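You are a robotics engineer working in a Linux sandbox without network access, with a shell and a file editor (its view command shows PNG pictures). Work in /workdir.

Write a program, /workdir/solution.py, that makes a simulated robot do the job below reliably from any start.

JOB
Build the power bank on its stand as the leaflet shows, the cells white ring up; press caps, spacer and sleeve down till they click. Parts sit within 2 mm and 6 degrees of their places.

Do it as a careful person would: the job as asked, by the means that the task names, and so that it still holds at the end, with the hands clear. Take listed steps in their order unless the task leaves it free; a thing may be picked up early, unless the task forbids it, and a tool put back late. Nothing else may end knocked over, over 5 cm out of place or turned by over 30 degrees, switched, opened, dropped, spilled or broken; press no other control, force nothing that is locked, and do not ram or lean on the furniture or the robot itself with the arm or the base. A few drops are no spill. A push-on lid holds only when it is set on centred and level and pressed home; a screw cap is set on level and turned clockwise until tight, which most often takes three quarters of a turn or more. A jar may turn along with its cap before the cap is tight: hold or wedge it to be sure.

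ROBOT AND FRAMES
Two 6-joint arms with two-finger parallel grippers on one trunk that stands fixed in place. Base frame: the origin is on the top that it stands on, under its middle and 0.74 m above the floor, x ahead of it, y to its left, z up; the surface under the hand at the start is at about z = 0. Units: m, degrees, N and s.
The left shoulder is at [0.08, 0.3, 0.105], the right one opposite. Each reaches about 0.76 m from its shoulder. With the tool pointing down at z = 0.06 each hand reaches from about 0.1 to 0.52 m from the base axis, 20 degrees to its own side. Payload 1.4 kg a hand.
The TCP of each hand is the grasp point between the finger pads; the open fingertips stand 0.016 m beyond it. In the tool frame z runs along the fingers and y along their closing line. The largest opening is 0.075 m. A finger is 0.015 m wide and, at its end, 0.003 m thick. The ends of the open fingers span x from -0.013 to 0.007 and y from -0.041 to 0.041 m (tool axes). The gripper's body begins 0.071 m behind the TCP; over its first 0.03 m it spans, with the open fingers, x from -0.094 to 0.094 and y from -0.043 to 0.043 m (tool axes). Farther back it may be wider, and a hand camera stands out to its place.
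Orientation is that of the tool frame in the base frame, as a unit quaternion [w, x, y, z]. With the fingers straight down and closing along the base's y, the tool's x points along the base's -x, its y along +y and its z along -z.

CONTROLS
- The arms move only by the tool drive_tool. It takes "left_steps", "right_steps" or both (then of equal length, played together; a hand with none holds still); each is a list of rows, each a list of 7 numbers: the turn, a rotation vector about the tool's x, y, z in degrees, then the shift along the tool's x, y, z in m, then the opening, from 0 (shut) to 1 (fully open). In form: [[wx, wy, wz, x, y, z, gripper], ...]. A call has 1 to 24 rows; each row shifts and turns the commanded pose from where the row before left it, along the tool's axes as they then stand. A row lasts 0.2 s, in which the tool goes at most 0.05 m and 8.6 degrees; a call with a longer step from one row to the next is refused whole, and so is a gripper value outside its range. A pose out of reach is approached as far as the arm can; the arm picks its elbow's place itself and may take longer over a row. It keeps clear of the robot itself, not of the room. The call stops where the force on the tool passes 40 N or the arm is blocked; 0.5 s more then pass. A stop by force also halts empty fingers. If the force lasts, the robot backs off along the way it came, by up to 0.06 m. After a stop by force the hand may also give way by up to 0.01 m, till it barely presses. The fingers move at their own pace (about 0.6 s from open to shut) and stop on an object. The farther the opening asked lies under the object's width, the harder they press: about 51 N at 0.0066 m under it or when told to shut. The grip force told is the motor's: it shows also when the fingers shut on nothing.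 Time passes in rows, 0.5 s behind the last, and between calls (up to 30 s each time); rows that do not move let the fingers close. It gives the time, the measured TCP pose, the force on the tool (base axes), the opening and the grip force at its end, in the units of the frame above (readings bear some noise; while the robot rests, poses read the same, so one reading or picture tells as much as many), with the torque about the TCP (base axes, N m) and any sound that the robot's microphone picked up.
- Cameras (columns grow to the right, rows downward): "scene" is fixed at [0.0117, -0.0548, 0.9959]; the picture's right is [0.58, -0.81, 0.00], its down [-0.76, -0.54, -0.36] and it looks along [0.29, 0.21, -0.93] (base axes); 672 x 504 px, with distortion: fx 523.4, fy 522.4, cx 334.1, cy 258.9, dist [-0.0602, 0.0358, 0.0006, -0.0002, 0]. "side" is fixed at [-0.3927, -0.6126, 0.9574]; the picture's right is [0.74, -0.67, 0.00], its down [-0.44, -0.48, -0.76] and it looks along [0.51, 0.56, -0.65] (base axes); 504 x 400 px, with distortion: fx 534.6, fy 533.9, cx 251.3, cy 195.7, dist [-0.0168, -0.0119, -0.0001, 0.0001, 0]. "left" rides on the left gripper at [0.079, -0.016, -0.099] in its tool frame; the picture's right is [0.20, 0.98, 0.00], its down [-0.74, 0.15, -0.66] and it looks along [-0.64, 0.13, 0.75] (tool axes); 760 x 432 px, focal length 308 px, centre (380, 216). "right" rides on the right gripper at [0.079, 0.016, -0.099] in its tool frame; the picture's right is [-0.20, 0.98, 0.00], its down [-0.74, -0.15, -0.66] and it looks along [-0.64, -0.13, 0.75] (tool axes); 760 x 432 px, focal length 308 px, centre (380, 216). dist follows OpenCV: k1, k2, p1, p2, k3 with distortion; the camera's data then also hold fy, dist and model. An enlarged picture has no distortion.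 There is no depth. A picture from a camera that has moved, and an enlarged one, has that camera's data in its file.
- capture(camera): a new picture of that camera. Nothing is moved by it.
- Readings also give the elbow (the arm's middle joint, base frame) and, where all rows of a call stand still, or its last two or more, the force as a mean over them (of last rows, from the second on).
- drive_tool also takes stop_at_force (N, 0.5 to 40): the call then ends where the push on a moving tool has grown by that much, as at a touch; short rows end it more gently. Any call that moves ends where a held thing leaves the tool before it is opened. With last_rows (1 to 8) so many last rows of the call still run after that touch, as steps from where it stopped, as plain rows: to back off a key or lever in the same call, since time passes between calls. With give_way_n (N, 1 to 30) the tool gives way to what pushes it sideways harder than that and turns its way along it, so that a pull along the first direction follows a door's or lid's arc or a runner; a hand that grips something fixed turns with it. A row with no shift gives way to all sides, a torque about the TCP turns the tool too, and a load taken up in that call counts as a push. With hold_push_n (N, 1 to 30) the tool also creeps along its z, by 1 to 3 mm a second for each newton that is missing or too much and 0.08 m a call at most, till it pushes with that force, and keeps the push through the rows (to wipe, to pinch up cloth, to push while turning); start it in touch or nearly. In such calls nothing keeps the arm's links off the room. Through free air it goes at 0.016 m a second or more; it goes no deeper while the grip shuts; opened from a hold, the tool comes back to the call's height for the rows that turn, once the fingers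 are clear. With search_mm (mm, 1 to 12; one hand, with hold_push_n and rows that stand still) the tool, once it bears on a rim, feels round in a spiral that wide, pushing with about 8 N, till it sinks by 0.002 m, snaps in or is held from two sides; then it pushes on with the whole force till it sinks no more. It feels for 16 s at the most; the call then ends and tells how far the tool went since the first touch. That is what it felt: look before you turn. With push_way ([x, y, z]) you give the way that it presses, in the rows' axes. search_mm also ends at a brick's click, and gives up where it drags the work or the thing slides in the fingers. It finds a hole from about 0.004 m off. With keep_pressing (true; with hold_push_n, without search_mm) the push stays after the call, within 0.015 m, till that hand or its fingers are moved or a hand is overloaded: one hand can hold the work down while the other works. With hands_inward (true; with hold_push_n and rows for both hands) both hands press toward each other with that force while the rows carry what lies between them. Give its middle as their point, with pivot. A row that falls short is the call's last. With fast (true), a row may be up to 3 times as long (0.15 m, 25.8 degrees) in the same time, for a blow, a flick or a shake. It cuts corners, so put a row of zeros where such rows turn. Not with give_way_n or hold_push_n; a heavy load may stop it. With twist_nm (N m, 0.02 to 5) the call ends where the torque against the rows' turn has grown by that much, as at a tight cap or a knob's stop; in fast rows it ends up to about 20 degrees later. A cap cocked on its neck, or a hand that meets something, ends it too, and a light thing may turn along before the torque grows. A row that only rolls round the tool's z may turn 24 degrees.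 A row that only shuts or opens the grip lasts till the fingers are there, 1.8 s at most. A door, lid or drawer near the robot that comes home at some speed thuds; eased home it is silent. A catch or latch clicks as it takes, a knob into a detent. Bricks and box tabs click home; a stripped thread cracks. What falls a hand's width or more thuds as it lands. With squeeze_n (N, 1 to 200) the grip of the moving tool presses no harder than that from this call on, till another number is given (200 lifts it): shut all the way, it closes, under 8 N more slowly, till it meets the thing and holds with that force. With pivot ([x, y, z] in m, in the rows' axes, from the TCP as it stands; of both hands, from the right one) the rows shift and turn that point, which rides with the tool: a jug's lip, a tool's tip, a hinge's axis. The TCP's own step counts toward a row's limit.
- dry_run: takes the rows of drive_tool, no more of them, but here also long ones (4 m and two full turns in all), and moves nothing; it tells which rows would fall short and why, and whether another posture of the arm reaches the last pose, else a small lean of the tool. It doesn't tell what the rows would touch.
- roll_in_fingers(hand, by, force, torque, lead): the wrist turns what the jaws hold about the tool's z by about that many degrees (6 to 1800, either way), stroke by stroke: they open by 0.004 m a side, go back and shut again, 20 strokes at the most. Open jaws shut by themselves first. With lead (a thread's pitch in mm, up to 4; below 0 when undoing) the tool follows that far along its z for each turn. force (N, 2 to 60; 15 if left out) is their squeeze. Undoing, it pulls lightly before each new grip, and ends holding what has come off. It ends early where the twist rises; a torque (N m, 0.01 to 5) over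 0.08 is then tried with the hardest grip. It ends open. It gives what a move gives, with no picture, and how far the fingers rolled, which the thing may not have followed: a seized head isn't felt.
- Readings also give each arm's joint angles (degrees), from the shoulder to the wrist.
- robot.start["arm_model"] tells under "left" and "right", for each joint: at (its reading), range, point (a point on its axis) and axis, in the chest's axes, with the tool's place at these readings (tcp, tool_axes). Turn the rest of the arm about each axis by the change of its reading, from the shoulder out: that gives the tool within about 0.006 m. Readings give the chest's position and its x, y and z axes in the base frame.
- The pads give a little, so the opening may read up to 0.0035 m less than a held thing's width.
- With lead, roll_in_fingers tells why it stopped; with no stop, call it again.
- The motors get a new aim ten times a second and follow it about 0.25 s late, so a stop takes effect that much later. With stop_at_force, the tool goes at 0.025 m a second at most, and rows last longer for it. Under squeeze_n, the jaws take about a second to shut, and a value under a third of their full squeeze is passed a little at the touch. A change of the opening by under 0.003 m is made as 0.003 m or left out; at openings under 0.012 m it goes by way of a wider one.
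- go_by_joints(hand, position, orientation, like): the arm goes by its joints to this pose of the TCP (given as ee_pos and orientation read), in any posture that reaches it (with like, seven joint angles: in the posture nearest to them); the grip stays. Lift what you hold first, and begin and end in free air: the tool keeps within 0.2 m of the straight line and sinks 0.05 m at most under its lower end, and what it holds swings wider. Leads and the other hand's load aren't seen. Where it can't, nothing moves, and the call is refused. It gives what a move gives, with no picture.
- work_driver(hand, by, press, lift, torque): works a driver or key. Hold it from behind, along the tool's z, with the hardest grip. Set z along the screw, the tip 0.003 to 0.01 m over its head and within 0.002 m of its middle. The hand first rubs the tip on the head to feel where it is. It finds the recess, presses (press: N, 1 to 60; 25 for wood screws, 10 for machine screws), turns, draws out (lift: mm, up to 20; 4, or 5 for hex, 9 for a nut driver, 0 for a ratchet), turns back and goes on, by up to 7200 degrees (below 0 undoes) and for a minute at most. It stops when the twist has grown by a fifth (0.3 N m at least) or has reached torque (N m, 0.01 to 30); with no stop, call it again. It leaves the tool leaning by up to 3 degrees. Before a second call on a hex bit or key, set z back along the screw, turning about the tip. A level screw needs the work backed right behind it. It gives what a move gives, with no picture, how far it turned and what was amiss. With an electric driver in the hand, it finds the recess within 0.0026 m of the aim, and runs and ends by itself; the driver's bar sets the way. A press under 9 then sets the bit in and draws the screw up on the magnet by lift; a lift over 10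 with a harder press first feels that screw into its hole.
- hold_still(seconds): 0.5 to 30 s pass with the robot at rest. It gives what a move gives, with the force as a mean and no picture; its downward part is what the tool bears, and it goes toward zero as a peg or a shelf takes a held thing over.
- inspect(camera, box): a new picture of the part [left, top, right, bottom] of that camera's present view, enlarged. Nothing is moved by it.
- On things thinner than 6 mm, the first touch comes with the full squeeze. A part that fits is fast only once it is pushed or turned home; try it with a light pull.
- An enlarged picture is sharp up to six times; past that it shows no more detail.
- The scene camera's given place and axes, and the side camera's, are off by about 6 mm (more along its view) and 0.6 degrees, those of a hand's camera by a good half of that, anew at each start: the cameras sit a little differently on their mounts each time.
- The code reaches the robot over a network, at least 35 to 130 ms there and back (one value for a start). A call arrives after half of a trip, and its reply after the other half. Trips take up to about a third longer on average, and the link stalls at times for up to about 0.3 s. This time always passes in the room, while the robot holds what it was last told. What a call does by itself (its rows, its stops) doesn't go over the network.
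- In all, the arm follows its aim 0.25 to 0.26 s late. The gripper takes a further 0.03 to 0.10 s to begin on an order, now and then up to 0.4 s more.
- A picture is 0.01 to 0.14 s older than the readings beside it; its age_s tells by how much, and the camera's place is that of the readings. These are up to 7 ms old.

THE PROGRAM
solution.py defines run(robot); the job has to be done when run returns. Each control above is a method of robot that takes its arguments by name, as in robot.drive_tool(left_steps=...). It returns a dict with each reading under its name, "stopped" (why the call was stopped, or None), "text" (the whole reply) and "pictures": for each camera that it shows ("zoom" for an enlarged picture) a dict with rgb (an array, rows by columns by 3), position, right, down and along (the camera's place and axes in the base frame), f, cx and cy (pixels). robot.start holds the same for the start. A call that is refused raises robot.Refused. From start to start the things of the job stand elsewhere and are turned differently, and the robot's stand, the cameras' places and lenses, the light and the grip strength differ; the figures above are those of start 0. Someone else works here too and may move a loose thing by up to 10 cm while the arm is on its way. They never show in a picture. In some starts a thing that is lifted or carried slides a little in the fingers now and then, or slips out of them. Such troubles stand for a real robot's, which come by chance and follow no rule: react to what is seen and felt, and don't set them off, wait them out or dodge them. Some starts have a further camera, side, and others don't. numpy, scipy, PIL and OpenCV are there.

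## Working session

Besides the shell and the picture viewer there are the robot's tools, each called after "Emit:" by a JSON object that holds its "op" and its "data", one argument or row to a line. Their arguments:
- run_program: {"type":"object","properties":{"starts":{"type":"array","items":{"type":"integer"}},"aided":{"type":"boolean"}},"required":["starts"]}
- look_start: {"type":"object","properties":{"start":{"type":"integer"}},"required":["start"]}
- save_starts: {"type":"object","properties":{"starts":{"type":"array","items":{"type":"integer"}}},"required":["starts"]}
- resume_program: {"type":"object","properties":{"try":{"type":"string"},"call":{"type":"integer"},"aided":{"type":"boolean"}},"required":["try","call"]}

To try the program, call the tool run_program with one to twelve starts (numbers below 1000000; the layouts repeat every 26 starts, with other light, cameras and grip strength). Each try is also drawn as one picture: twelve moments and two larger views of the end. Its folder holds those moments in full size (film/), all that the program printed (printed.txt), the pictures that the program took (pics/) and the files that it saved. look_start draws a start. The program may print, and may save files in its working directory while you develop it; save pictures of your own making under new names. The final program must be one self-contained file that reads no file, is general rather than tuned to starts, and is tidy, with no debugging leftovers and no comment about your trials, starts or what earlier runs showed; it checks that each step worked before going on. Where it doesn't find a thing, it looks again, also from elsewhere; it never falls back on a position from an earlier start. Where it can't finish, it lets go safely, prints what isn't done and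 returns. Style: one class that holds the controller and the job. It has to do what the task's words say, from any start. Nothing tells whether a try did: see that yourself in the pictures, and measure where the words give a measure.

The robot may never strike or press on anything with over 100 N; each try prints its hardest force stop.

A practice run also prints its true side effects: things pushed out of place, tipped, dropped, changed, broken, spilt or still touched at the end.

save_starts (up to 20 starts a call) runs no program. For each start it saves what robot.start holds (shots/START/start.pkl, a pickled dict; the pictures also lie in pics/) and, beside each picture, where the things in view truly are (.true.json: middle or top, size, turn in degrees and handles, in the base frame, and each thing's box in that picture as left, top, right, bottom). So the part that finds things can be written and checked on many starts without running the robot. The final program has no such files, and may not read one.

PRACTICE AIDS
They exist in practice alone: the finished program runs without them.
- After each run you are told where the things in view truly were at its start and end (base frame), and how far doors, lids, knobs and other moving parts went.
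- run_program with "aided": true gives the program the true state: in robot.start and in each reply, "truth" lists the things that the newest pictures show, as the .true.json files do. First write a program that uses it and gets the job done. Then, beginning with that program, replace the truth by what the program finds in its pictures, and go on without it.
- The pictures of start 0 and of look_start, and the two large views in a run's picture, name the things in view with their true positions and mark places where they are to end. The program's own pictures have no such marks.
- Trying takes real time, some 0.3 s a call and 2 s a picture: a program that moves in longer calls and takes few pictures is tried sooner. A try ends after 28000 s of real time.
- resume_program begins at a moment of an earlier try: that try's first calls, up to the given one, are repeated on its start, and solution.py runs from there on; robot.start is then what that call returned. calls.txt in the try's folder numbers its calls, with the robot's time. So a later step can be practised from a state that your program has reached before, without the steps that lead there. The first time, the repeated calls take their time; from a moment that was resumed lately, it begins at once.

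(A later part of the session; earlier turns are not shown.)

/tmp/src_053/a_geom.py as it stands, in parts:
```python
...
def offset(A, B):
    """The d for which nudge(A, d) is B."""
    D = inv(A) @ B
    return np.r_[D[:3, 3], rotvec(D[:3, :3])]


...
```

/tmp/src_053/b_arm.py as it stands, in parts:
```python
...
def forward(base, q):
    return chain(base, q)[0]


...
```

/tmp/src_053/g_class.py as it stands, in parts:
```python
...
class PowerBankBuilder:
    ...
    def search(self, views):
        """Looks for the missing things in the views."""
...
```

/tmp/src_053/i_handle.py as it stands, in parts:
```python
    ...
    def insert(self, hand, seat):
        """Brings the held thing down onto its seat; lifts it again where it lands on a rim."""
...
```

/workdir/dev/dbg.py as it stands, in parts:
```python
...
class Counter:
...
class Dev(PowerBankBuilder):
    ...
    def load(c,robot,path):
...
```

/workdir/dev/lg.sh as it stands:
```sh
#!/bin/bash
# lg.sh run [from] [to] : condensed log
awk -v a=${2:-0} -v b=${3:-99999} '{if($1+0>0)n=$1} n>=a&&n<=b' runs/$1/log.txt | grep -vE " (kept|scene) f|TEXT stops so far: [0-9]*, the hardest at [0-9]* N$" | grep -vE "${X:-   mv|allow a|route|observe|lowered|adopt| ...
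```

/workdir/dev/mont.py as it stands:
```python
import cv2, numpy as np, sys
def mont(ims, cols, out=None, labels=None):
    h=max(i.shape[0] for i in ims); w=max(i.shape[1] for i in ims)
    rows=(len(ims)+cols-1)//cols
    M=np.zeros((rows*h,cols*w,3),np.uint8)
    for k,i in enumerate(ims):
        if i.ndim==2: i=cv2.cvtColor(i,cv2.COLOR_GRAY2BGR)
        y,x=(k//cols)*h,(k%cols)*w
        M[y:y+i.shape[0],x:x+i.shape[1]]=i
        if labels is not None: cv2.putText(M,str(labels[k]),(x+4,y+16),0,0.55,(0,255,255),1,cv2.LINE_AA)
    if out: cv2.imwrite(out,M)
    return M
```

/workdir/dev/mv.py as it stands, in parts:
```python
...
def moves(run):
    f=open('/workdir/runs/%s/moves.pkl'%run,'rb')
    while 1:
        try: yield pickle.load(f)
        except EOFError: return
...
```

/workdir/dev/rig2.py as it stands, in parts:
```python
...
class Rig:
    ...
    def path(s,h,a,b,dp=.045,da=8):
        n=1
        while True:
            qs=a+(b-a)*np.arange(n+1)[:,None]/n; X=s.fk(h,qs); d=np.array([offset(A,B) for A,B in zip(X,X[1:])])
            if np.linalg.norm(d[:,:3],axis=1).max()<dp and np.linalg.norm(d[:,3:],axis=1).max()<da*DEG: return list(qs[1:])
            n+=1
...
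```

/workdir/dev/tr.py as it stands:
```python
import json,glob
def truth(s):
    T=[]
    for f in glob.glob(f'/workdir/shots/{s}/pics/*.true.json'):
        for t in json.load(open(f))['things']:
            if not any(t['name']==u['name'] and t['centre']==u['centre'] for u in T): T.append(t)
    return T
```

```bash
cd /workdir; grep -E "PLAN|TRUTH|width|TROUBLE|meeting|WAYOUT|LOST" runs/053_start66/log.txt | sed -n '12,200p' | cut -c1-130 | grep -v "TRUTH.*tilt 1[0-9][0-9]$" | head -60; grep -h -E "PLAN plate" runs/04[5-9]*/log.txt runs/05*/log.txt | awk '$6+0<8' | cut -c1-120 | head -30
```

```text
140 PLAN plate [334 165 3] tilt 180 left w21 skew [0 0] tip [32 -0 2] lean -20 roll 0 cost 40.7 aside
164 width plate 0.00
166 LOST plate [334 165 1]
166 TROUBLE the plate was not gripped well
186 PLAN plate [332 167 3] tilt 180 left w21 skew [0 0] tip [32 -0 3] lean 0 roll 0 cost 36.6 aside
203 width plate 0.00
205 LOST plate [334 167 1]
205 TROUBLE the plate was not gripped well
224 PLAN plate [332 167 3] tilt 180 left w21 skew [0 0] tip [-32 -0 3] lean 0 roll -0 cost 37.3 aside
246 width plate 0.80
247 TROUBLE the left arm was stopped: stopped in row 1 (left hand): the force on the tool passed its limit at 57 N (the readings a
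261 PLAN plate [333 168 3] tilt 180 left w21 skew [0 0] tip [-32 -0 0] lean 40 roll -0 cost 41.4 aside
287 width plate 0.40
289 LOST plate [333 164 2]
289 TROUBLE the plate was not gripped well
310 PLAN plate [332 167 3] tilt 180 left w21 skew [0 0] tip [32 -0 2] lean 10 roll 0 cost 39.7 aside
327 width plate 0.00
329 LOST plate [334 168 1]
329 TROUBLE the plate was not gripped well
349 PLAN plate [331 167 3] tilt 180 left w21 skew [0 0] tip [-32 -0 2] lean -10 roll -0 cost 39.2 aside
370 width plate 20.70
372 meeting [290 50 190] 5.05 [32 0 10]
385 width plate 21.10
397 PLAN plate [170 -112 0] tilt 0 left w21 skew [0 0] tip [0 0 -1] lean -0 roll -0 cost 0.7 seat 0/-1
409 width plate 20.70
411 LOST plate [441 139 51]
411 TROUBLE the left arm was stopped: stopped in row 23 (left hand): the held thing left the tool; the commanded pose is now the m
   TRUTH plate [431 90 2] z [0.0, 0.003] yaw -99.0 tilt 0 | est [430 89 2] yaw -100 tilt 0
432 PLAN plate [430 89 0] tilt 0 left w21 skew [0 0] tip [32 0 0] lean 10 roll -0 cost 5.6 seat 0/1
442 width plate 20.70
443 LOST plate [429 88 21]
443 TROUBLE the left arm was stopped: stopped in row 5 (left hand): the held thing left the tool; the commanded pose is now the me
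   TRUTH plate [430 90 2] z [0.0, 0.003] yaw -100.0 tilt 0 | est [428 89 2] yaw -101 tilt 0
464 PLAN plate [428 89 0] tilt 0 left w21 skew [0 0] tip [-32 0 0] lean -10 roll 0 cost 6.1 seat 0/-1
471 width plate 20.70
472 LOST plate [429 89 18]
472 TROUBLE the left arm was stopped: stopped in row 5 (left hand): the held thing left the tool; the commanded pose is now the me
   TRUTH plate [429 90 2] z [0.0, 0.003] yaw -101.0 tilt 0 | est [428 89 2] yaw -102 tilt 0
492 PLAN plate [428 89 0] tilt 0 left w21 skew [0 0] tip [32 0 0] lean -10 roll -0 cost 6.6 seat 0/1
500 width plate 20.70
501 LOST plate [427 90 21]
501 TROUBLE the left arm was stopped: stopped in row 5 (left hand): the held thing left the tool; the commanded pose is now the me
   TRUTH plate [426 91 2] z [0.0, 0.003] yaw -103.0 tilt 0 | est [425 89 2] yaw -104 tilt 0
522 PLAN plate [425 89 0] tilt 0 left w21 skew [0 0] tip [-32 0 0] lean 10 roll 0 cost 7.0 seat 0/-1
529 width plate 20.70
530 LOST plate [426 90 18]
530 TROUBLE the left arm was stopped: stopped in row 5 (left hand): the held thing left the tool; the commanded pose is now the me
   TRUTH plate [427 91 2] z [0.0, 0.003] yaw -106.0 tilt 0 | est [425 89 2] yaw -107 tilt 1
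550 PLAN plate [425 89 0] tilt 1 left w21 skew [0 0] tip [32 0 1] lean 20 roll -1 cost 7.7 seat 0/-1
560 width plate 20.70
561 LOST plate [424 91 21]
561 TROUBLE the left arm was stopped: stopped in row 6 (left hand): the held thing left the tool; the commanded pose is now the me
   TRUTH plate [426 91 2] z [0.0, 0.003] yaw -109.0 tilt 0 | est [425 89 2] yaw -110 tilt 0
582 PLAN plate [425 89 0] tilt 0 left w21 skew [0 0] tip [32 0 0] lean -10 roll -0 cost 9.2 seat 0/1
593 width plate 20.70
594 LOST plate [424 91 14]
594 TROUBLE the left arm was stopped: stopped in row 4 (left hand): the held thing left the tool; the commanded pose is now the me
138 PLAN plate [273 158 0] tilt 1 left w21 skew [0 0] tip [0 0 0] lean 10 roll -1 cost 1.2 seat 0/-1
108 PLAN plate [310 286 3] tilt 5 left w21 skew [0 0] tip [0 0 1] lean -17 roll 4 cost 1.5 seat 0/1
139 PLAN plate [370 198 3] tilt 180 left w21 skew [0 0] tip [0 -0 2] lean 20 roll -0 cost 31.7 aside
171 PLAN plate [142 162 0] tilt 0 left w21 skew [0 0] tip [0 0 1] lean -20 roll 0 cost 2.0 seat 0/-1
106 PLAN plate [333 167 3] tilt 180 left w21 skew [0 0] tip [-32 -0 2] lean 20 roll -0 cost 38.6 aside
140 PLAN plate [334 165 3] tilt 180 left w21 skew [0 0] tip [32 -0 2] lean -20 roll 0 cost 40.7 aside
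186 PLAN plate [332 167 3] tilt 180 left w21 skew [0 0] tip [32 -0 3] lean 0 roll 0 cost 36.6 aside
224 PLAN plate [332 167 3] tilt 180 left w21 skew [0 0] tip [-32 -0 3] lean 0 roll -0 cost 37.3 aside
261 PLAN plate [333 168 3] tilt 180 left w21 skew [0 0] tip [-32 -0 0] lean 40 roll -0 cost 41.4 aside
310 PLAN plate [332 167 3] tilt 180 left w21 skew [0 0] tip [32 -0 2] lean 10 roll 0 cost 39.7 aside
349 PLAN plate [331 167 3] tilt 180 left w21 skew [0 0] tip [-32 -0 2] lean -10 roll -0 cost 39.2 aside
397 PLAN plate [170 -112 0] tilt 0 left w21 skew [0 0] tip [0 0 -1] lean -0 roll -0 cost 0.7 seat 0/-1
432 PLAN plate [430 89 0] tilt 0 left w21 skew [0 0] tip [32 0 0] lean 10 roll -0 cost 5.6 seat 0/1
464 PLAN plate [428 89 0] tilt 0 left w21 skew [0 0] tip [-32 0 0] lean -10 roll 0 cost 6.1 seat 0/-1
492 PLAN plate [428 89 0] tilt 0 left w21 skew [0 0] tip [32 0 0] lean -10 roll -0 cost 6.6 seat 0/1
522 PLAN plate [425 89 0] tilt 0 left w21 skew [0 0] tip [-32 0 0] lean 10 roll 0 cost 7.0 seat 0/-1
550 PLAN plate [425 89 0] tilt 1 left w21 skew [0 0] tip [32 0 1] lean 20 roll -1 cost 7.7 seat 0/-1
582 PLAN plate [425 89 0] tilt 0 left w21 skew [0 0] tip [32 0 0] lean -10 roll -0 cost 9.2 seat 0/1
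```

```bash
cd /workdir; cat > dev/drops.py <<'E'
import sys; sys.path.insert(0,'/workdir/dev')
from lib import *
import collections,re
carry=collections.Counter(); 
for d in sorted(sum((glob.glob('/workdir/runs/%s*'%p) for p in sys.argv[1:]),[])):
    try: f=open(d+'/moves.pkl','rb')
    except OSError: continue
    M=[]
    while True:
        try: M.append(pickle.load(f))
        except EOFError: break
    prev=None; t0=0; out=[]
    for m in M:
        if m['held'] and prev is None: carry[m['held']]+=1; t0=m['t']; k0=m; z0=forward(BASES[m['hand']],m['r0'])[2,3]
        if m['stop'] and 'left the' in str(m['stop']) and (prev or m['held']):
            X=forward(BASES[m['hand']],m['r1']); 
            out.append('%s(%s %s r%s dz%.0f dt%.0f)'%(prev or m['held'],m['n'],'/'.join(w for w in m['who'] if w not in('follow','move','send','glide'))[:14],re.search(r'row (\d+)',m['stop'])[1],(X[2,3]-z0)*1e3,m['t']-t0))
        prev=m['held']
    if out: print(d[-11:],' '.join(dict.fromkeys(out))[:330])
print(carry)
E
python3 dev/drops.py 046 048 053
```

```text
046_start19 cell(218 travel r9 dz66 dt3)
046_start20 plate(88 travel r20 dz36 dt5) plate(118 travel r18 dz52 dt4) spacer(225 travel r18 dz28 dt4) board(438 travel r14 dz60 dt3)
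046_start22 bridge(300 travel r11 dz131 dt3)
048_start57 board(262 travel r9 dz94 dt2)
053_start64 cell(237 approach/align r4 dz85 dt9) cell(270 travel r19 dz155 dt5)
053_start66 plate(85 travel r11 dz49 dt4) plate(411 travel r23 dz46 dt6)
053_start71 plate(118 travel r5 dz45 dt2) top cap(467 approach/align r9 dz123 dt10) top cap(497 travel r5 dz104 dt2)
053_start77 plate(89 approach/align r6 dz40 dt14) sleeve(554 travel r7 dz111 dt2)
Counter({'cell': 164, 'dust cap': 61, 'sleeve': 54, 'plate': 41, 'spacer': 40, 'top cap': 36, 'bridge': 32, 'foot cap': 31, 'board': 31})
```

```bash
cd /workdir; cat > dev/slides.py <<'E'
import sys; sys.path.insert(0,'/workdir/dev')
from lib import *
U=np.array([MM]*3+[DEG]*3)
for d in sorted(sum((glob.glob('/workdir/runs/%s*'%p) for p in sys.argv[1:]),[])):
    try: f=open(d+'/obs.pkl','rb')
    except OSError: continue
    out={}
    while True:
        try: o=pickle.load(f)
        except EOFError: break
        if o['held'] and o['fit'] is not None and o['fit'].match>.75:
            e=offset(o['Z'],o['fit'].pose)/U
            if o['kind']!='sleeve' and (np.abs(e[[0,2]]).max()>2.5 or abs(e[4])>4 and o['kind']!='cell'): out[o['n']]='%s@%d x%.1f z%.1f r%.0f'%(o['kind'],o['n'],e[0],e[2],e[4])
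    print(d[-11:],' | '.join(out.values())[:260])
E
python3 dev/slides.py 048 053
```

```text
048_start42 
048_start44 
048_start49 
048_start52 
048_start53 
048_start54 cell@145 x0.7 z-12.2 r0
048_start55 
048_start57 spacer@111 x0.3 z-2.6 r-1 | cell@192 x0.2 z-13.1 r0
048_start58 dust cap@424 x1.8 z-2.6 r-3
048_start60 cell@276 x-5.4 z5.2 r9 | cell@278 x-6.8 z3.7 r13
048_start62 cell@177 x-0.7 z-3.2 r1 | cell@275 x-0.5 z-2.5 r1
048_start63 cell@240 x-3.6 z3.0 r10 | bridge@261 x-1.3 z-3.2 r-1 | dust cap@452 x1.3 z-3.5 r1
053_start56 cell@227 x0.8 z-3.5 r1 | board@296 x0.2 z4.3 r-6
053_start59 
053_start61 top cap@451 x2.8 z-1.4 r-0 | dust cap@546 x0.5 z-2.5 r0
053_start64 cell@235 x2.5 z-1.1 r1
053_start65 
053_start66 plate@378 x2.8 z-1.0 r1 | plate@392 x3.7 z-3.2 r-5
053_start67 foot cap@50 x-0.7 z0.8 r11 | bridge@353 x0.0 z-2.7 r1 | dust cap@525 x2.9 z-0.8 r-0
053_start71 bridge@374 x1.4 z-0.4 r-12
053_start72 foot cap@50 x1.5 z-4.4 r-4 | spacer@163 x-19.8 z3.0 r-0
053_start73 
053_start74 
053_start77 spacer@145 x0.6 z2.6 r-0 | cell@263 x0.2 z-2.5 r0 | cell@293 x7.7 z-2.0 r-3 | cell@316 x-6.7 z2.0 r3 | cell@319 x-6.4 z1.2 r19 | cell@354 x5.9 z-0.9 r-12 | cell@415 x-19.9 z-14.5 r-1 | cell@423 x19.8 z14.3 r1 | top cap@625 x0.6 z-1.6 r-5
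```

```bash
cd /workdir; X='adopt|TEXT every|observe|SNAP|identify| mv |align|lowered|ends' W=150 dev/lg.sh 053_start64 232 420 | head -64
```

```text
232 route right 0.0 [-11 11 10 66 18 -35 66 25 -20]
   TEXT stopped in row 4 (right hand): the held thing left the tool; the commanded pose is now the measured one
237 LOST cell [276 96 108]
237 TROUBLE the right arm was stopped: stopped in row 4 (right hand): the held thing left the tool; the commanded pose is now the measured one
238 route right 0.0 [61 27 -23 -60 -8 13 -60 -8 13]
252 rough cell [182 16 9]
252 route right 0.0 [-60 -8 12 73 3 14 73 3 14]
255 route right 0.0 [73 4 14 63 15 -2 63 15 -2]
   TRUTH cell [193 21 9] z [-0.002, 0.021] yaw -10.0 tilt 90 | est [181 16 11] yaw 170 tilt 90
259 IDENT True
   TRUTH cell [193 21 9] z [-0.002, 0.021] yaw -10.0 tilt 90 | est [183 16 10] yaw 170 tilt 90
259 PLAN cell [188 48 10] tilt 90 left w18 skew [0 0] tip [6 0 54] lean -20 roll -0 cost 11.5 seat 42/-1
259 route right 0.0 [63 15 -9 -60 -8 13 -60 -8 13]
261 route left 0.0 [0 -10 13 -77 33 -20 -76 39 -21]
268 width cell 17.50
269 route left 0.0 [-77 33 -20 -6 -15 18 -11 -5 34]
   TEXT heard: thud | stopped in row 19 (left hand): the held thing left the tool; the commanded pose is now the measured one
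270 LOST cell [265 81 145]
270 TROUBLE the left arm was stopped: stopped in row 19 (left hand): the held thing left the tool; the commanded pose is now the measured one
271 route left 0.0 [-32 2 4 0 -8 13 0 -8 13]
284 LOST dust cap [175 -44 5]
284 rough dust cap [100 -59 6]
284 route left 0.0 [0 -20 -3 -72 -3 29 -72 -3 29]
288 route left 0.0 [-71 -2 28 0 -20 -2 0 -8 13]
290 route right 0.0 [-60 -9 13 59 -26 46 59 -26 46]
   TRUTH dust cap [112 -54 5] z [0.0, 0.009] yaw 82.0 tilt 180 | est [101 -59 4] yaw 83 tilt 14
294 IDENT False
   TRUTH dust cap [112 -54 5] z [0.0, 0.009] yaw 82.0 tilt 180 | est [101 -59 5] yaw 83 tilt 180
294 rough cell [265 81 32]
294 route right 0.0 [59 -27 46 -60 -8 13 -60 -8 13]
296 route left 0.0 [-0 -8 13 -53 -3 15 -53 -3 15]
299 route left 0.0 [-53 -3 15 -40 7 4 -40 7 4]
   TRUTH cell [298 75 55] z [0.022, 0.087] yaw 78.0 tilt 0 | est [265 81 32] yaw 0 tilt 0
303 IDENT False
   TRUTH cell [301 33 55] z [0.022, 0.087] yaw -11.0 tilt 0 | est [290 26 9] yaw -102 tilt 90
303 rough cell [114 -60 13]
303 route left 0.0 [-40 7 4 -78 10 -1 -78 10 6]
306 route left -23.4 [-78 10 6 15 8 -62 -78 21 -9]
306 route left 0.0 [-78 10 6 0 -8 13 0 -8 13]
320 rough dust cap [101 -58 5]
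320 route left 0.0 [-0 -9 5 -68 6 12 -68 7 18]
324 route left 0.0 [-68 6 6 0 -8 13 0 -8 13]
326 route right 0.0 [-60 -7 12 70 -30 25 70 -30 25]
   TRUTH dust cap [112 -54 5] z [0.0, 0.009] yaw 82.0 tilt 180 | est [101 -59 5] yaw 72 tilt 15
330 IDENT False
   TRUTH dust cap [112 -54 5] z [0.0, 0.009] yaw 82.0 tilt 180 | est [102 -59 9] yaw 72 tilt 165
330 rough cell [265 81 32]
330 route right 0.0 [71 -31 25 -60 -8 13 -60 -8 13]
332 route left 0.0 [0 -9 13 -51 -6 18 -51 -6 18]
335 route left 0.0 [-51 -5 18 -40 3 9 -40 3 9]
   TRUTH cell [298 75 55] z [0.022, 0.087] yaw 78.0 tilt 0 | est [265 81 32] yaw 0 tilt 0
338 IDENT False
   TRUTH cell [301 33 55] z [0.022, 0.087] yaw -11.0 tilt 0 | est [297 34 32] yaw 152 tilt 33
338 rough cell [114 -58 21]
338 route left 0.0 [-40 3 9 -76 17 -6 -76 17 -6]
341 route left -42.2 [-76 17 -6 144 -71 -58 -77 18 -6]
341 route left 0.0 [-76 17 -6 -45 -8 13 -45 -8 13]
355 rough dust cap [102 -58 4]
355 route left 0.0 [-45 -8 12 0 -8 13 0 -8 13]
356 route right 0.0 [-60 -8 12 59 -26 46 59 -26 46]
360 route right 0.0 [59 -26 46 -60 -8 13 -60 -8 13]
362 route left 0.0 [0 -19 -2 -71 -2 29 -71 -2 29]
   TRUTH dust cap [112 -54 5] z [0.0, 0.009] yaw 82.0 tilt 180 | est [104 -57 5] yaw 63 tilt 24
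366 IDENT False
```

```bash
cd /workdir; X='route|adopt|TEXT every|observe|SNAP|identify| mv |align|lowered|ends' W=140 dev/lg.sh 053_start71 455 800 | head -70
```

```text
462 width top cap 28.80
   TEXT stopped in row 9 (left hand): the held thing left the tool; the commanded pose is now the measured one
467 LOST top cap [262 492 129]
467 TROUBLE the left arm was stopped: stopped in row 9 (left hand): the held thing left the tool; the commanded pose is now the measured one
481 rough top cap [310 485 11]
   TRUTH top cap [175 507 146] z [0.142, 0.151] yaw -102.0 tilt 0 | est [311 486 5] yaw -113 tilt 179
488 IDENT True
   TRUTH top cap [175 507 146] z [0.142, 0.151] yaw -102.0 tilt 0 | est [311 483 5] yaw 67 tilt 4
488 PLAN top cap [311 483 2] tilt 4 left w29 skew [0 0] tip [32 0 4] lean -1 roll -4 cost 5.6 seat 0/1
495 width top cap 28.60
   TEXT stopped in row 5 (left hand): the held thing left the tool; the commanded pose is now the measured one
497 LOST top cap [312 479 108]
497 TROUBLE the left arm was stopped: stopped in row 5 (left hand): the held thing left the tool; the commanded pose is now the measured one
511 rough top cap [314 489 8]
   TRUTH top cap [310 490 4] z [0.0, 0.007] yaw -114.0 tilt 180 | est [315 489 6] yaw -115 tilt 178
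518 IDENT True
   TRUTH top cap [310 490 4] z [0.0, 0.007] yaw -114.0 tilt 180 | est [314 489 4] yaw -114 tilt 1
518 PLAN top cap [314 489 0] tilt 1 left w29 skew [0 0] tip [32 0 5] lean 20 roll -1 cost 6.0 seat 0/1
525 width top cap 28.60
532 TROUBLE the top cap sits badly in the fingers
553 PLAN top cap [112 551 -0] tilt 0 left w29 skew [0 0] tip [0 0 5] lean 20 roll -0 cost 4.1 seat 0/1
558 LOST top cap [111 551 3]
558 TROUBLE the top cap is not where it was
571 rough top cap [108 542 14]
   TRUTH top cap [104 548 4] z [0.0, 0.007] yaw -150.0 tilt 180 | est [108 551 7] yaw 34 tilt 177
577 IDENT False
   TRUTH top cap [104 548 4] z [0.0, 0.007] yaw -150.0 tilt 180 | est [108 551 4] yaw 34 tilt 0
590 rough top cap [221 432 3]
   TRUTH top cap [104 548 4] z [0.0, 0.007] yaw -150.0 tilt 180 | est [222 471 31] yaw 101 tilt 151
597 IDENT True
   TRUTH top cap [104 548 4] z [0.0, 0.007] yaw -150.0 tilt 180 | est [220 476 11] yaw 78 tilt 178
597 PLAN top cap [220 476 14] tilt 178 left w29 skew [0 0] tip [32 -0 4] lean -31 roll -1 cost 100.5 aside
618 width top cap 38.20
620 LOST top cap [240 490 11]
620 TROUBLE the top cap was not gripped well
634 rough top cap [215 482 31]
   TRUTH top cap [104 548 4] z [0.0, 0.007] yaw -150.0 tilt 180 | est [110 548 6] yaw 33 tilt 177
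641 IDENT True
   TRUTH top cap [104 548 4] z [0.0, 0.007] yaw -150.0 tilt 180 | est [107 550 7] yaw -155 tilt 11
641 PLAN top cap [107 550 4] tilt 11 left w29 skew [0 0] tip [-32 0 4] lean 12 roll -10 cost 5.2 seat 0/1
644 LOST top cap [107 550 7]
644 TROUBLE the top cap is not where it was
657 rough top cap [217 431 11]
   TRUTH top cap [104 548 4] z [0.0, 0.007] yaw -150.0 tilt 180 | est [197 464 135] yaw 53 tilt 96
663 IDENT False
   TRUTH top cap [104 548 4] z [0.0, 0.007] yaw -150.0 tilt 180 | est [197 464 135] yaw 53 tilt 96
676 rough top cap [92 350 13]
676 rough top cap [225 430 17]
   TRUTH top cap [104 548 4] z [0.0, 0.007] yaw -150.0 tilt 180 | est [185 450 134] yaw -130 tilt 136
682 IDENT False
   TRUTH top cap [104 548 4] z [0.0, 0.007] yaw -150.0 tilt 180 | est [167 439 125] yaw 81 tilt 149
695 rough top cap [640 379 35]
709 rough top cap [224 429 17]
   TRUTH top cap [104 548 4] z [0.0, 0.007] yaw -150.0 tilt 180 | est [247 475 18] yaw -103 tilt 174
719 IDENT True
   TRUTH top cap [104 548 4] z [0.0, 0.007] yaw -150.0 tilt 180 | est [235 475 30] yaw -111 tilt 168
719 PLAN top cap [235 476 33] tilt 168 left w29 skew [30 0] tip [32 -0 4] lean -18 roll -25 cost 96.4 aside
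724 LOST top cap [235 475 30]
724 TROUBLE the top cap is not where it was
738 rough top cap [111 345 10]
738 rough top cap [223 502 11]
   TRUTH top cap [104 548 4] z [0.0, 0.007] yaw -150.0 tilt 180 | est [111 549 7] yaw 34 tilt 171
745 IDENT False
   TRUTH top cap [104 548 4] z [0.0, 0.007] yaw -150.0 tilt 180 | est [111 549 4] yaw 34 tilt 0
758 rough top cap [211 475 41]
   TRUTH top cap [104 548 4] z [0.0, 0.007] yaw -150.0 tilt 180 | est [113 550 10] yaw 35 tilt 175
764 IDENT True
   TRUTH top cap [104 548 4] z [0.0, 0.007] yaw -150.0 tilt 180 | est [110 546 5] yaw 30 tilt 4
764 PLAN top cap [110 546 1] tilt 4 left w29 skew [0 0] tip [-32 0 4] lean -1 roll -4 cost 6.7 seat 0/1
769 LOST top cap [114 551 -2]
```

```bash
cd /workdir; cat dev/idt.py; grep -h identify runs/053_start71/log.txt | cut -c1-220 | head -5; sed -n 1,400p src/d_vision.py
```

```text
from mock import *
paths=sys.argv[1:] or sorted(glob.glob('runs/*/state_close*.pkl'))
for path in paths:
    b=Dev.load(None,path); k,poses,u=b.extra; t=b.things[k]; close=b.views[2:4]; N=[]
    b.note=lambda w,*a:N.append(a[1]) if w=='identify' else None
    ok=PowerBankBuilder.identify(b,t,poses,close); X=b.pose(t); z=apply(X,t.shape.corners)[:,2]
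    o=sorted(N[0].split(),key=lambda s:-int(s.split(':')[1].split('/')[0])); seen=[]; o=[s for s in o if (c:=round(int(s.split(':')[0].strip('r'))/45)) not in seen and not seen.append(c)]
    print(path.split('/')[1][-6:],path.split('close')[1][:-4],t.kind.ljust(9),'true',u and (u.get('tilt'),[round(x*1e3) for x in u['foot_top_z']]),ok,'%.0f [%.0f %.0f]'%(tilt_of(X)/DEG,z.min()*1e3,z.max()*1e3),*(N if len(paths)<3 else o[:3]),flush=True)
138 identify plate 155:453/100 24:1101/99 0r:1214/99 180r:574/100 0:1101/99 179:523/100 0:1099/99 179:523/100
339 identify bridge 10:1052/100 169:525/100 13:1045/99 166:525/100 8:1052/100 171:525/100 0r:1157/100 0:1052/100 179:525/100 0:1052/100 179:525/100
488 identify top cap 178:176/96 1:405/74 147:124/72 32:225/68 0:435/75 179:186/90 0r:403/73 180r:192/91 7:406/75 172:181/96 7:401/76 172:183/96
518 identify top cap 177:225/84 2:386/73 175:110/71 4:10/51 4:0/40 175:34/58 0r:459/74 180r:251/95 6:400/75 173:264/99 5:371/73 174:239/97
577 identify top cap 177:188/86 2:201/63 156:141/74 23:0/41 0r:248/61 180r:191/82 11:190/63 168:217/87 0:222/63 179:182/87


# ---------------------------------------------------------------- pictures

TABLE_COLOUR = np.array([85.0, 125.0, 104.0], np.float32)


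def table_gain(rgb):
    """Gains that bring the green table top to its usual colour; None where it doesn't show."""
    r, g, b = (pixels := rgb[::4, ::4].reshape(-1, 3).astype(np.float32)).T
    table = pixels[(g > 1.3 * r) & (g > 1.06 * b) & (b > 1.05 * r) & (g < 2.6 * r) & (g > 40) & (g < 250)]
    if len(table) < 0.04 * len(pixels):
        return None
    lit = table[table[:, 1] >= np.median(table[:, 1])]
    return TABLE_COLOUR / np.median(lit, axis=0)


def camera_pose(picture):
    axes = np.c_[picture['right'], picture['down'], picture['along']]
    return frame(Rotation.from_matrix(axes).as_matrix(), picture['position'])


def pixels(view, points):
    """Where points in the camera's axes lie in the view."""
    return points[..., :2] / np.maximum(points[..., 2:], 1e-3) * view.f + view.centre


def rays(view, where):
    where = (np.asarray(where, float) - view.centre) / view.f
    return np.concatenate([where, np.ones_like(where[..., :1])], -1)


def inside(view, where, border=0):
    height, width = view.image.shape[:2]
    return np.all((where >= border) & (where <= [width - 1 - border, height - 1 - border]), -1)


def sample(image, where):
    where = np.asarray(where, np.float32)
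    return cv2.remap(image, where[..., 0], where[..., 1], cv2.INTER_LINEAR, borderMode=cv2.BORDER_REPLICATE)


def shrunk(view, factor):
    if factor <= 1:
        return view
    image = cv2.resize(view.image, None, fx=1 / factor, fy=1 / factor, interpolation=cv2.INTER_AREA)
    return Record(image=image, f=view.f / factor, centre=(view.centre + 0.5) / factor - 0.5)


def coarsened(view):
    """The view at the size at which its colours are read."""
    if not hasattr(view, 'coarse'):
        view.coarse = shrunk(view, view.f / 1050)
    return view.coarse


def cropped(view, where, margin):
    low = np.maximum(where.min(0) - margin, 0).astype(int)
    high = (where.max(0) + margin).astype(int)
    return Record(image=view.image[low[1]:high[1], low[0]:high[0]], f=view.f, centre=view.centre - low)


def outline(view, X, shape, step, blockers=()):
    """Points on the edges that the shape shows from pose X in the camera's axes, about a step of pixels
    apart, with their outward normals in the picture, their colour weights and the share that is in sight.
    Blockers are (pose in the camera's axes, model, margin)."""
    eye = inv(X)[:3, 3]
    lines = [(points, weights, k, True) for k, (points, weights) in enumerate(shape.bodies) if weights]
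    lines += [(points, weights, 0, False) for points, weights in shape.loops
              if (eye[2] > points[0, 2]) == (points[0, 2] > 0)]
    found = []
    for points, weights, owner, hull in lines:
        seen = apply(X, points)
        where = pixels(view, seen)
        a = cv2.convexHull(where.astype(np.float32), returnPoints=False)[:, 0] if hull else np.arange(len(points))
        b = np.roll(a, -1)
        along = where[b] - where[a]
        length = np.linalg.norm(along, axis=1) + 1e-9
        count = int(np.clip(length.sum() / step, 10, 400))
        run = (np.arange(count) + 0.5) * length.sum() / count
        k = np.searchsorted(np.cumsum(length), run)
        t = 1 + (run - np.cumsum(length)[k]) / length[k]
        t = (t * seen[a[k], 2] / (t * seen[a[k], 2] + (1 - t) * seen[b[k], 2]))[:, None]
        sense = np.sign(np.sum(where[a, 0] * where[b, 1] - where[a, 1] * where[b, 0]))
        found.append(np.c_[points[a[k]] * (1 - t) + points[b[k]] * t, sense * unit(along[k])[:, ::-1] * [1, -1],
                           np.tile(weights, (count, 1)), np.full(count, owner)])
    found = np.vstack(found)
    points, owner = found[:, :3], found[:, 8]
    shown = np.ones(len(points), bool)
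    for k, bounds in enumerate(shape.bounds):
        shown &= (owner == k) | ~hidden(eye, points + unit(points - eye) * (0.03 if shape.plain else -MM), bounds, 0.15 * MM)
    seen = apply(X, points)
    clear = shown & inside(view, pixels(view, seen), 4) & (seen[:, 2] > 0.02)
    for Y, other, margin in blockers:
        ends = apply(inv(Y), seen - unit(seen) * (2.5 * margin + 0.5 * MM))
        for bounds in other.bounds:
            clear &= ~hidden(inv(Y)[:3, 3], ends, bounds, margin)
    found = found[clear]
    return found[:, :3], found[:, 3:5], found[:, 5:8], clear.sum() / max(shown.sum(), 1)


def edge_offsets(view, where, normals, weights, reach):
    """How far along each normal the best edge of the wanted colour lies, and whether there is one."""
    steps = np.arange(-reach - 3, reach + 4)
    line = where[:, None] + steps[None, :, None] * normals[:, None]
    aside = 1.5 * (normals[:, ::-1] * [-1, 1])[:, None]
    profile = np.einsum('ijk,ik->ij', sum(sample(view.image, line + k * aside) for k in (-1, 0, 1)) / 3, weights)
    fall = (profile[:, :-4] + 2 * profile[:, 1:-3] - 2 * profile[:, 3:-1] - profile[:, 4:]) / 6
    steps = steps[3:-3]
    peak = (fall[:, 1:-1] >= fall[:, :-2]) & (fall[:, 1:-1] >= fall[:, 2:])
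    score = np.where(peak, fall[:, 1:-1] * np.exp(-0.5 * (steps / (0.8 * reach)) ** 2), -1)
    i, j = np.arange(len(where)), score.argmax(1)
    before, best, after = fall[i, j], fall[i, j + 1], fall[i, j + 2]
    fine = np.clip(0.5 * (before - after) / np.minimum(before - 2 * best + after, -1e-6), -0.5, 0.5)
    return steps[j] + fine, (score[i, j] > 0) & (best > 3)


def pixel_rates(view, X, points, normals):
    """How far edge points move along their normals in the picture as the pose is nudged."""
    seen = apply(X, points)
    g = np.c_[normals, -np.sum(normals * seen[:, :2], 1) / seen[:, 2]] * view.f / seen[:, 2:] @ X[:3, :3]
    return np.c_[g, np.cross(points, g)]


def rough_pose(view, X, shape, prior, blockers):
    """The best match of the outline among poses that the prior allows, and the step of that search in pixels."""
    middle = (shape.low + shape.high) / 2
    rates = pixel_rates(view, X, np.tile(middle, (2, 1)), np.eye(2))
    scatter = rates @ prior @ rates.T
    reach = min(3 * np.sqrt(np.linalg.eigvalsh(scatter)[-1]) + 3, 300)
    factor = max(1.0, reach / 18)
    small = shrunk(view, factor)
    smooth = cv2.GaussianBlur(small.image, (0, 0), 0.9)
    slopes = [cv2.Sobel(smooth, -1, 1, 0) / -8, cv2.Sobel(smooth, -1, 0, 1) / -8]
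    span = np.arange(-round(reach / factor), round(reach / factor) + 1)
    moves = np.stack(np.meshgrid(span, span), -1).reshape(-1, 2)
    unlikely = 0.02 * np.sum(moves @ np.linalg.inv(scatter / factor ** 2 + np.eye(2)) * moves, 1)
    toward = unit(X[:3, :3].T @ apply(X, middle))
    radius = (shape.high - shape.low)[:2].max() / 2 * small.f / X[2, 3]

    def tries(sigma):
        count = min(int(2.5 * sigma * radius / 2 + 0.5), 5)
        return np.linspace(-2.5 * sigma, 2.5 * sigma, 2 * count + 1) if count else [0.0]

    best = (-np.inf, X, moves[0] * 0)
    variances, axes = np.linalg.eigh(prior[3:, 3:])
    for angle, scale in itertools.product(tries(np.sqrt(variances[-1])),
                                          tries(np.sqrt(toward @ prior[:3, :3] @ toward) / X[2, 3])):
        Y = nudge(X, np.r_[toward * scale * X[2, 3], axes[:, -1] * angle])
        points, normals, weights, _ = outline(small, Y, shape, max(2, radius / 9), blockers)
        if len(points) < 6:
            continue
        where = pixels(small, apply(Y, points))[:, None] + moves
        score = np.zeros(len(moves))
        for w in np.unique(weights, axis=0):
            these = np.all(weights == w, 1)
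            fall = sum(sample(slope @ w.astype(np.float32), where[these]) * normals[these, k, None]
                       for k, slope in enumerate(slopes))
            score += np.clip(fall, -3, 6).sum(0)
        score = score / len(points) - unlikely
        if score.max() > best[0]:
            best = (score.max(), Y, moves[score.argmax()])
    _, Y, move = best
    ray = unit(apply(Y, middle))
    swing = frame(rot(np.cross(ray, unit(rays(small, pixels(small, ray) + move)))))
    d = offset(X, Y) + prior @ rates.T @ np.linalg.solve(scatter + 1e-3 * np.eye(2), move * factor)
    Z = nudge(X, d)
    Z[:3, 3] += unit(apply(swing @ Y, middle)) * np.linalg.norm(apply(Z, middle)) - apply(Z, middle)
    return Z, factor


def fit_pose(view, X, shape, prior, blockers=()):
    """Fits the shape's edges to the view, starting from the expected pose X with its covariance.
    Gives the pose, the information that the picture holds about it, its pull against the expectation,
    the matched share of the edges in sight, and the share that is in sight; None where next to nothing is."""
    points, normals, _, _ = outline(view, X, shape, 12, blockers)
    if len(points) < 5:
        return None
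    rates = pixel_rates(view, X, points, normals)
    reach = 2.5 * np.sqrt(np.sum(rates @ prior * rates, 1).mean())
    view = cropped(view, pixels(view, apply(X, shape.corners)), 3 * reach + 20)
    Y = X
    if reach > 9:
        Y, factor = rough_pose(view, X, shape, prior, blockers)
        reach = 4 * factor
    stiffness = np.linalg.inv(prior)
    for reach in (max(reach, 4), max(reach / 1.5, 4), max(reach / 2.5, 3), max(reach / 4, 3), 3):
        level = shrunk(view, reach / 7)
        reach = int(round(min(reach, 7)))
        points, normals, weights, share = outline(level, Y, shape, 4, blockers)
        if len(points) < 8:
            return None
        where = pixels(level, apply(Y, points))
        offsets, good = edge_offsets(level, where, normals, weights, reach)
        goal = where + offsets[:, None] * normals
        for _ in range(3):
            miss = np.sum((goal - pixels(level, apply(Y, points))) * normals, 1)
            rates = pixel_rates(level, Y, points, normals)
            w = good / (1 + (miss / (0.35 * reach)) ** 2) ** 2 * min(1.0, 60 / len(points))
            information = rates.T @ (rates * w[:, None])
            Y = nudge(Y, np.linalg.solve(information + stiffness, rates.T @ (w * miss) + stiffness @ offset(Y, X)))
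    close = max(1.2, 0.3 * MM * view.f / Y[2, 3])
    return Record(pose=Y, information=information, pull=stiffness @ offset(X, Y),
                  match=np.mean(good & (np.abs(miss) < close)), share=share, count=len(points))


def cell_end(view, X):
    """Which end of a cell shows where the pose X has its top: 1 for the white ring round the nub, -1 for the
    plain metal one, and 0 where it faces away."""
    where = pixels(view, apply(X, [disc(radius, 64.3) for radius in np.linspace(2.5, 5.8, 10)]))
    if unit(inv(X)[:3, 3] - EZ * 0.064)[2] < 0.2 or not inside(view, where).all():
        return 0
    white = sample(view.image, where).min(-1)
    return np.sign(np.median(np.ptp(white, axis=0)) / white.mean() - 0.15)


def mosaic(whole, tiles, zoom):
    """One undistorted view from enlarged pictures of the same camera, evened out in brightness."""
    height, width = np.multiply(whole['rgb'].shape[:2], zoom)
    view = Record(image=np.zeros((height, width, 3), np.float32), f=whole['f'] * zoom,
                  centre=np.array([whole['cx'], whole['cy']]) * zoom - 0.5)
    gain = table_gain(whole['rgb'])
    gain = np.ones(3) if gain is None else gain
    for tile in tiles:
        k = view.f / tile['f']
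        move = np.c_[np.eye(2) * k, view.centre - k * (np.array([tile['cx'], tile['cy']]) - 0.5)]
        rgb = tile['rgb'].astype(np.float32)
        same = cv2.warpAffine(whole['rgb'], np.c_[np.eye(2) * zoom / k, (0.5 * (zoom - 1) - move[:, 2]) / k],
                              rgb.shape[1::-1], borderMode=cv2.BORDER_REPLICATE)
        rgb *= (gain * np.median((same[::6, ::6] + 1.0) / (rgb[::6, ::6] + 1.0))).astype(np.float32)
        cv2.warpAffine(rgb, move, (int(width), int(height)), view.image, borderMode=cv2.BORDER_TRANSPARENT)
    return view


# ---------------------------------------------------------------- finding things

# Ranges of log(red / green), log(blue / green) and brightness.
COLOURS = {
    'table': ((-0.56, -0.24), (-0.3, -0.09), (35, 255)),
    'card': ((0.03, 0.24), (-0.33, -0.1), (45, 230)),
    'stand': ((-0.17, -0.035), (0.02, 0.16), (50, 170)),
    'holder': ((-0.12, 0.12), (-0.12, 0.12), (0, 80)),
    'foot cap': ((-0.2, 0.2), (-0.25, 0.2), (0, 62)),
    'plate': ((0.26, 0.65), (-0.55, -0.17), (60, 400)),
    'spacer': ((-0.1, 0.09), (-0.14, 0.02), (105, 400)),
    'cell': ((0.05, 0.8), (0.35, 1.3), (35, 400)),
    'bridge': ((0.8, 2.5), (-0.45, 0.25), (55, 400)),
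    'board': ((-1.3, -0.45), (-0.7, -0.31), (35, 200)),
    'sleeve': ((-1.6, -0.25), (0.17, 1.0), (25, 400)),
    'top cap': ((-0.07, 0.05), (-0.045, 0.06), (100, 400)),
    'dust cap': ((0.42, 1.0), (-1.6, -0.65), (70, 400)),
}
BENCH = np.array([[-0.1, -0.62], [0.64, 0.82]])


def coloured(view, *names):
    """Mask of the pixels that have one of the named colours."""
    if not hasattr(view, 'tints'):
        r, g, b = cv2.split(cv2.GaussianBlur(view.image, (0, 0), 0.8) + 1)
        view.tints = cv2.merge([np.log(r / g), np.log(b / g), np.maximum(np.maximum(r, g), b)])
    return np.any([cv2.inRange(view.tints, *np.transpose(COLOURS[name])) for name in names], 0)


def lookup(view, mask, points):
    """The mask's value at points given in the camera's axes; 0 outside the view."""
    scale = view.f / np.maximum(points[..., 2], 1e-3)
    u, v = (np.rint(points[..., k] * scale + view.centre[k]).astype(int) for k in (0, 1))
    within = (u >= 0) & (v >= 0) & (u < mask.shape[1]) & (v < mask.shape[0]) & (points[..., 2] > 0.02)
    return within * mask[v * within, u * within]


def likely_places(view, eye, kind, rest, count):
    """Places at which the resting thing's colour fills its outline and the bench shows round it, best first."""
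    to_camera = inv(eye)
    corners = apply(rest, MODELS[kind].corners)
    low, high = corners.min(0), corners.max(0)
    size = (high - low)[:2] / 2
    heights = (0.8 * high[2], 0.45 * high[2]) if high[2] > 0.04 else (high[2],)
    scale = view.f / max(eye[2, 3], 0.1)
    kernel = cv2.getStructuringElement(cv2.MORPH_ELLIPSE, (2 * int(scale * min(0.013, size.min() * 1.15)) + 1,) * 2)
    ground = coloured(view, 'card') if low[2] > 0.01 and kind != 'stand' else coloured(view, 'card', 'table')
    tinted = coloured(view, kind)
    if kind == 'cell':  # from above, little but its white top shows
        own = (cv2.dilate(tinted.astype(np.uint8), kernel) > 0) & ~ground
    else:
        speck = np.ones((1, 1) if kind == 'spacer' else (2, 2), np.uint8)
        own = cv2.morphologyEx(cv2.morphologyEx(tinted.astype(np.uint8), cv2.MORPH_OPEN, speck), cv2.MORPH_CLOSE, kernel) > 0
    way = rays(view, np.argwhere(own[::2, ::2])[:, ::-1] * 2) @ eye[:3, :3].T
    way = way[way[:, 2] < -0.1]
    pitch = np.clip(size.min() / 3, 3 * MM, 7 * MM)
    spots = np.rint((eye[:2, 3] + way[:, :2] * (heights[0] - eye[2, 3]) / way[:, 2:]) / pitch)
    spots = np.unique(spots @ [1, 1j]) * pitch
    spots = np.c_[spots.real, spots.imag, np.zeros(len(spots))]
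    spots = spots[np.all((spots[:, :2] > BENCH[0]) & (spots[:, :2] < BENCH[1]), 1)]
    square = np.stack(np.meshgrid(np.linspace(-0.85, 0.85, 6), np.linspace(-0.7, 0.7, 3)), -1).reshape(-1, 2)
    border = np.array([(x, y) for x in np.linspace(-1, 1, 5) for y in (-1, 0, 1) if max(abs(x), abs(y)) == 1])
    within = np.vstack([np.c_[square * size, np.full(len(square), z)] for z in heights])
    around = [np.c_[border * (size + 7 * MM), np.full(len(border), z)] for z in (low[2], high[2])]
    yaws = np.arange(0, np.pi, 10 * DEG) if size.max() > 1.2 * size.min() else np.zeros(1)
    scores = np.zeros((len(spots), len(yaws)))
    middles = apply(to_camera, spots)[:, None].astype(np.float32)
    for k, yaw in enumerate(yaws):
        R = to_camera[:3, :3] @ rot(EZ * yaw)
        clear = np.any([lookup(view, ground, middles + ring @ R.T) for ring in around], 0).mean(1)
        some = clear > 0.3
        spill = np.all([lookup(view, tinted, middles[some] + ring @ R.T) for ring in around], 0).mean(1)
        scores[some, k] = (lookup(view, own, middles[some] + within @ R.T).mean(1) - spill) * (0.3 + 0.7 * clear[some])
    places = []
    while len(places) < count and scores.size and scores.max() > 0.3:
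        i, k = np.unravel_index(scores.argmax(), scores.shape)
        places.append(flat(*spots[i], yaws[k]))
        scores[np.linalg.norm(spots - spots[i], axis=1) < max(size.max(), 0.017)] = 0
    return places


def silhouette(view, X, shape, margin):
    """Mask of the pixels within a margin of a shape that has the pose X in the camera's axes."""
    mask, corners = np.zeros(view.image.shape[:2], np.uint8), apply(X, shape.corners)
    if corners[:, 2].min() > 0.03:
        hull = cv2.convexHull(np.rint(pixels(view, corners)).astype(np.int32))
        cv2.fillConvexPoly(mask, hull, 1)
        cv2.polylines(mask, [hull], True, 1, int(2 * margin * view.f / corners[:, 2].mean()) + 1)
    return mask > 0


def grown(mask, by):
    """The mask widened by so many pixels."""
    return cv2.distanceTransform((~mask).astype(np.uint8), cv2.DIST_L2, 3) <= by


def colour_votes(view, kind, explained, scale):
    """How much each pixel speaks for a thing of that kind: its colour does, unless the patch is too wide or
    is explained by something else, and bare ground speaks against it. The scale is in pixels to the metre."""
    size = (MODELS[kind].high - MODELS[kind].low) * scale
    own = cv2.morphologyEx((coloured(view, kind) & ~explained).astype(np.uint8), cv2.MORPH_OPEN, np.ones((2, 2), np.uint8)) > 0
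    gap, wide = min(0.011 * scale, 0.45 * size[1]), 0.8 * np.linalg.norm(np.sort(size)[:2])
    own = ~grown(~grown(own, gap), gap)
    own &= ~grown(~grown(~own, wide), 1.5 * wide)
    return np.where(own, 1, np.where(coloured(view, 'table', 'card'), -1, -0.25 * ~explained)).astype(np.float32)


def skin(shape, dice, count=120):
    """Points all over a shape, counted from its middle, and the outward area that each stands for."""
    hull = ConvexHull(shape.corners - shape.middle)
    corners = hull.points[hull.simplices]
    areas = np.linalg.norm(np.cross(corners[:, 1] - corners[:, 0], corners[:, 2] - corners[:, 0]), axis=1) / 2
    faces = np.searchsorted(np.cumsum(areas), (np.arange(count) + 0.5) * areas.sum() / count)
    return np.einsum('ij,ijk->ik', dice.dirichlet(np.ones(3), count), corners[faces]), hull.equations[faces, :3] / count


def likely_poses(sights, shape, rests, region, apart):
    """Poses, however tilted, in which a shape covers the most votes of all the sights, with their merits, best
    first. A sight is a view, its camera's pose and its votes; the region is a box for the shape's middle."""
    dice = np.random.default_rng(0)
    points, areas = np.float32(skin(shape, dice))

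    def merit(turns, middles):
        R = np.float32(np.swapaxes(turns.as_matrix(), 1, 2))
        where, facing = points @ R + np.float32(middles[:, None]), areas @ R
        lowest = where[..., 2].min(1)
        total = -(np.minimum(lowest, 0) / 0.02) ** 2 - 0.5 * np.abs(lowest) - 10 * np.abs(middles - middles.clip(*region)).sum(1)
        for view, eye, votes in sights:
            ray = where - np.float32(eye[:3, 3])
            shown = np.maximum(-np.sum(facing * unit(ray), -1), 0)
            total += np.sum(shown * lookup(view, votes, ray @ np.float32(eye[:3, :3])), 1)
        return total

    middles = [region.mean(0)]
    for view, eye, votes in sights:
        way = rays(view, dice.permutation(np.argwhere(votes > 0))[:, ::-1]) @ eye[:3, :3].T
        way = np.tile(way[way[:, 2] < -0.2], (1 + 4000 // (len(way) + 1), 1))
        heights = region[0, 2] + np.ptp(region[:, 2]) * dice.random((len(way), 1)) ** 2
        spots = eye[:3, 3] + way * (heights - eye[2, 3]) / way[:, 2:]
        middles += list(spots[np.all(spots == spots.clip(*region), 1)][:4000])
    middles = np.array(middles)
    turns = (Rotation.from_euler('xyz', dice.normal(0, [0.15, 0.15, 20], middles.shape))
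             * Rotation.from_matrix(dice.choice(rests, len(middles))[:, :3, :3]))
    scores, chosen = merit(turns, middles), []
    for _ in range(32):
        chosen.append(scores.argmax())
        scores[np.linalg.norm(middles - middles[chosen[-1]], axis=1) < 0.04] -= 0.03
        scores[chosen[-1]] = -np.inf
    turns, middles, parents = turns[chosen], middles[chosen], np.repeat(np.arange(32), 40)
    for scale in np.geomspace(1, 0.06, 22):
        steps = dice.normal(0, scale, (len(parents), 6)) * dice.random((len(parents), 6)) ** 2 * np.repeat([0.025, 0.7], 3)
        steps[::40] = 0
        turns, middles = Rotation.from_rotvec(steps[:, 3:]) * turns[parents], middles[parents] + steps[:, :3]
        scores = merit(turns, middles)
        best = np.arange(32) * 40 + scores.reshape(32, 40).argmax(1)
        best = best[np.argsort(-scores[best])]
        turns, middles, scores = turns[best], middles[best], scores[best]
    return [(frame(turns[k].as_matrix(), middles[k]) @ shift(*-shape.middle), scores[k]) for k in range(32)
            if np.all(np.linalg.norm(middles[:k] - middles[k], axis=1) > apart)]
```

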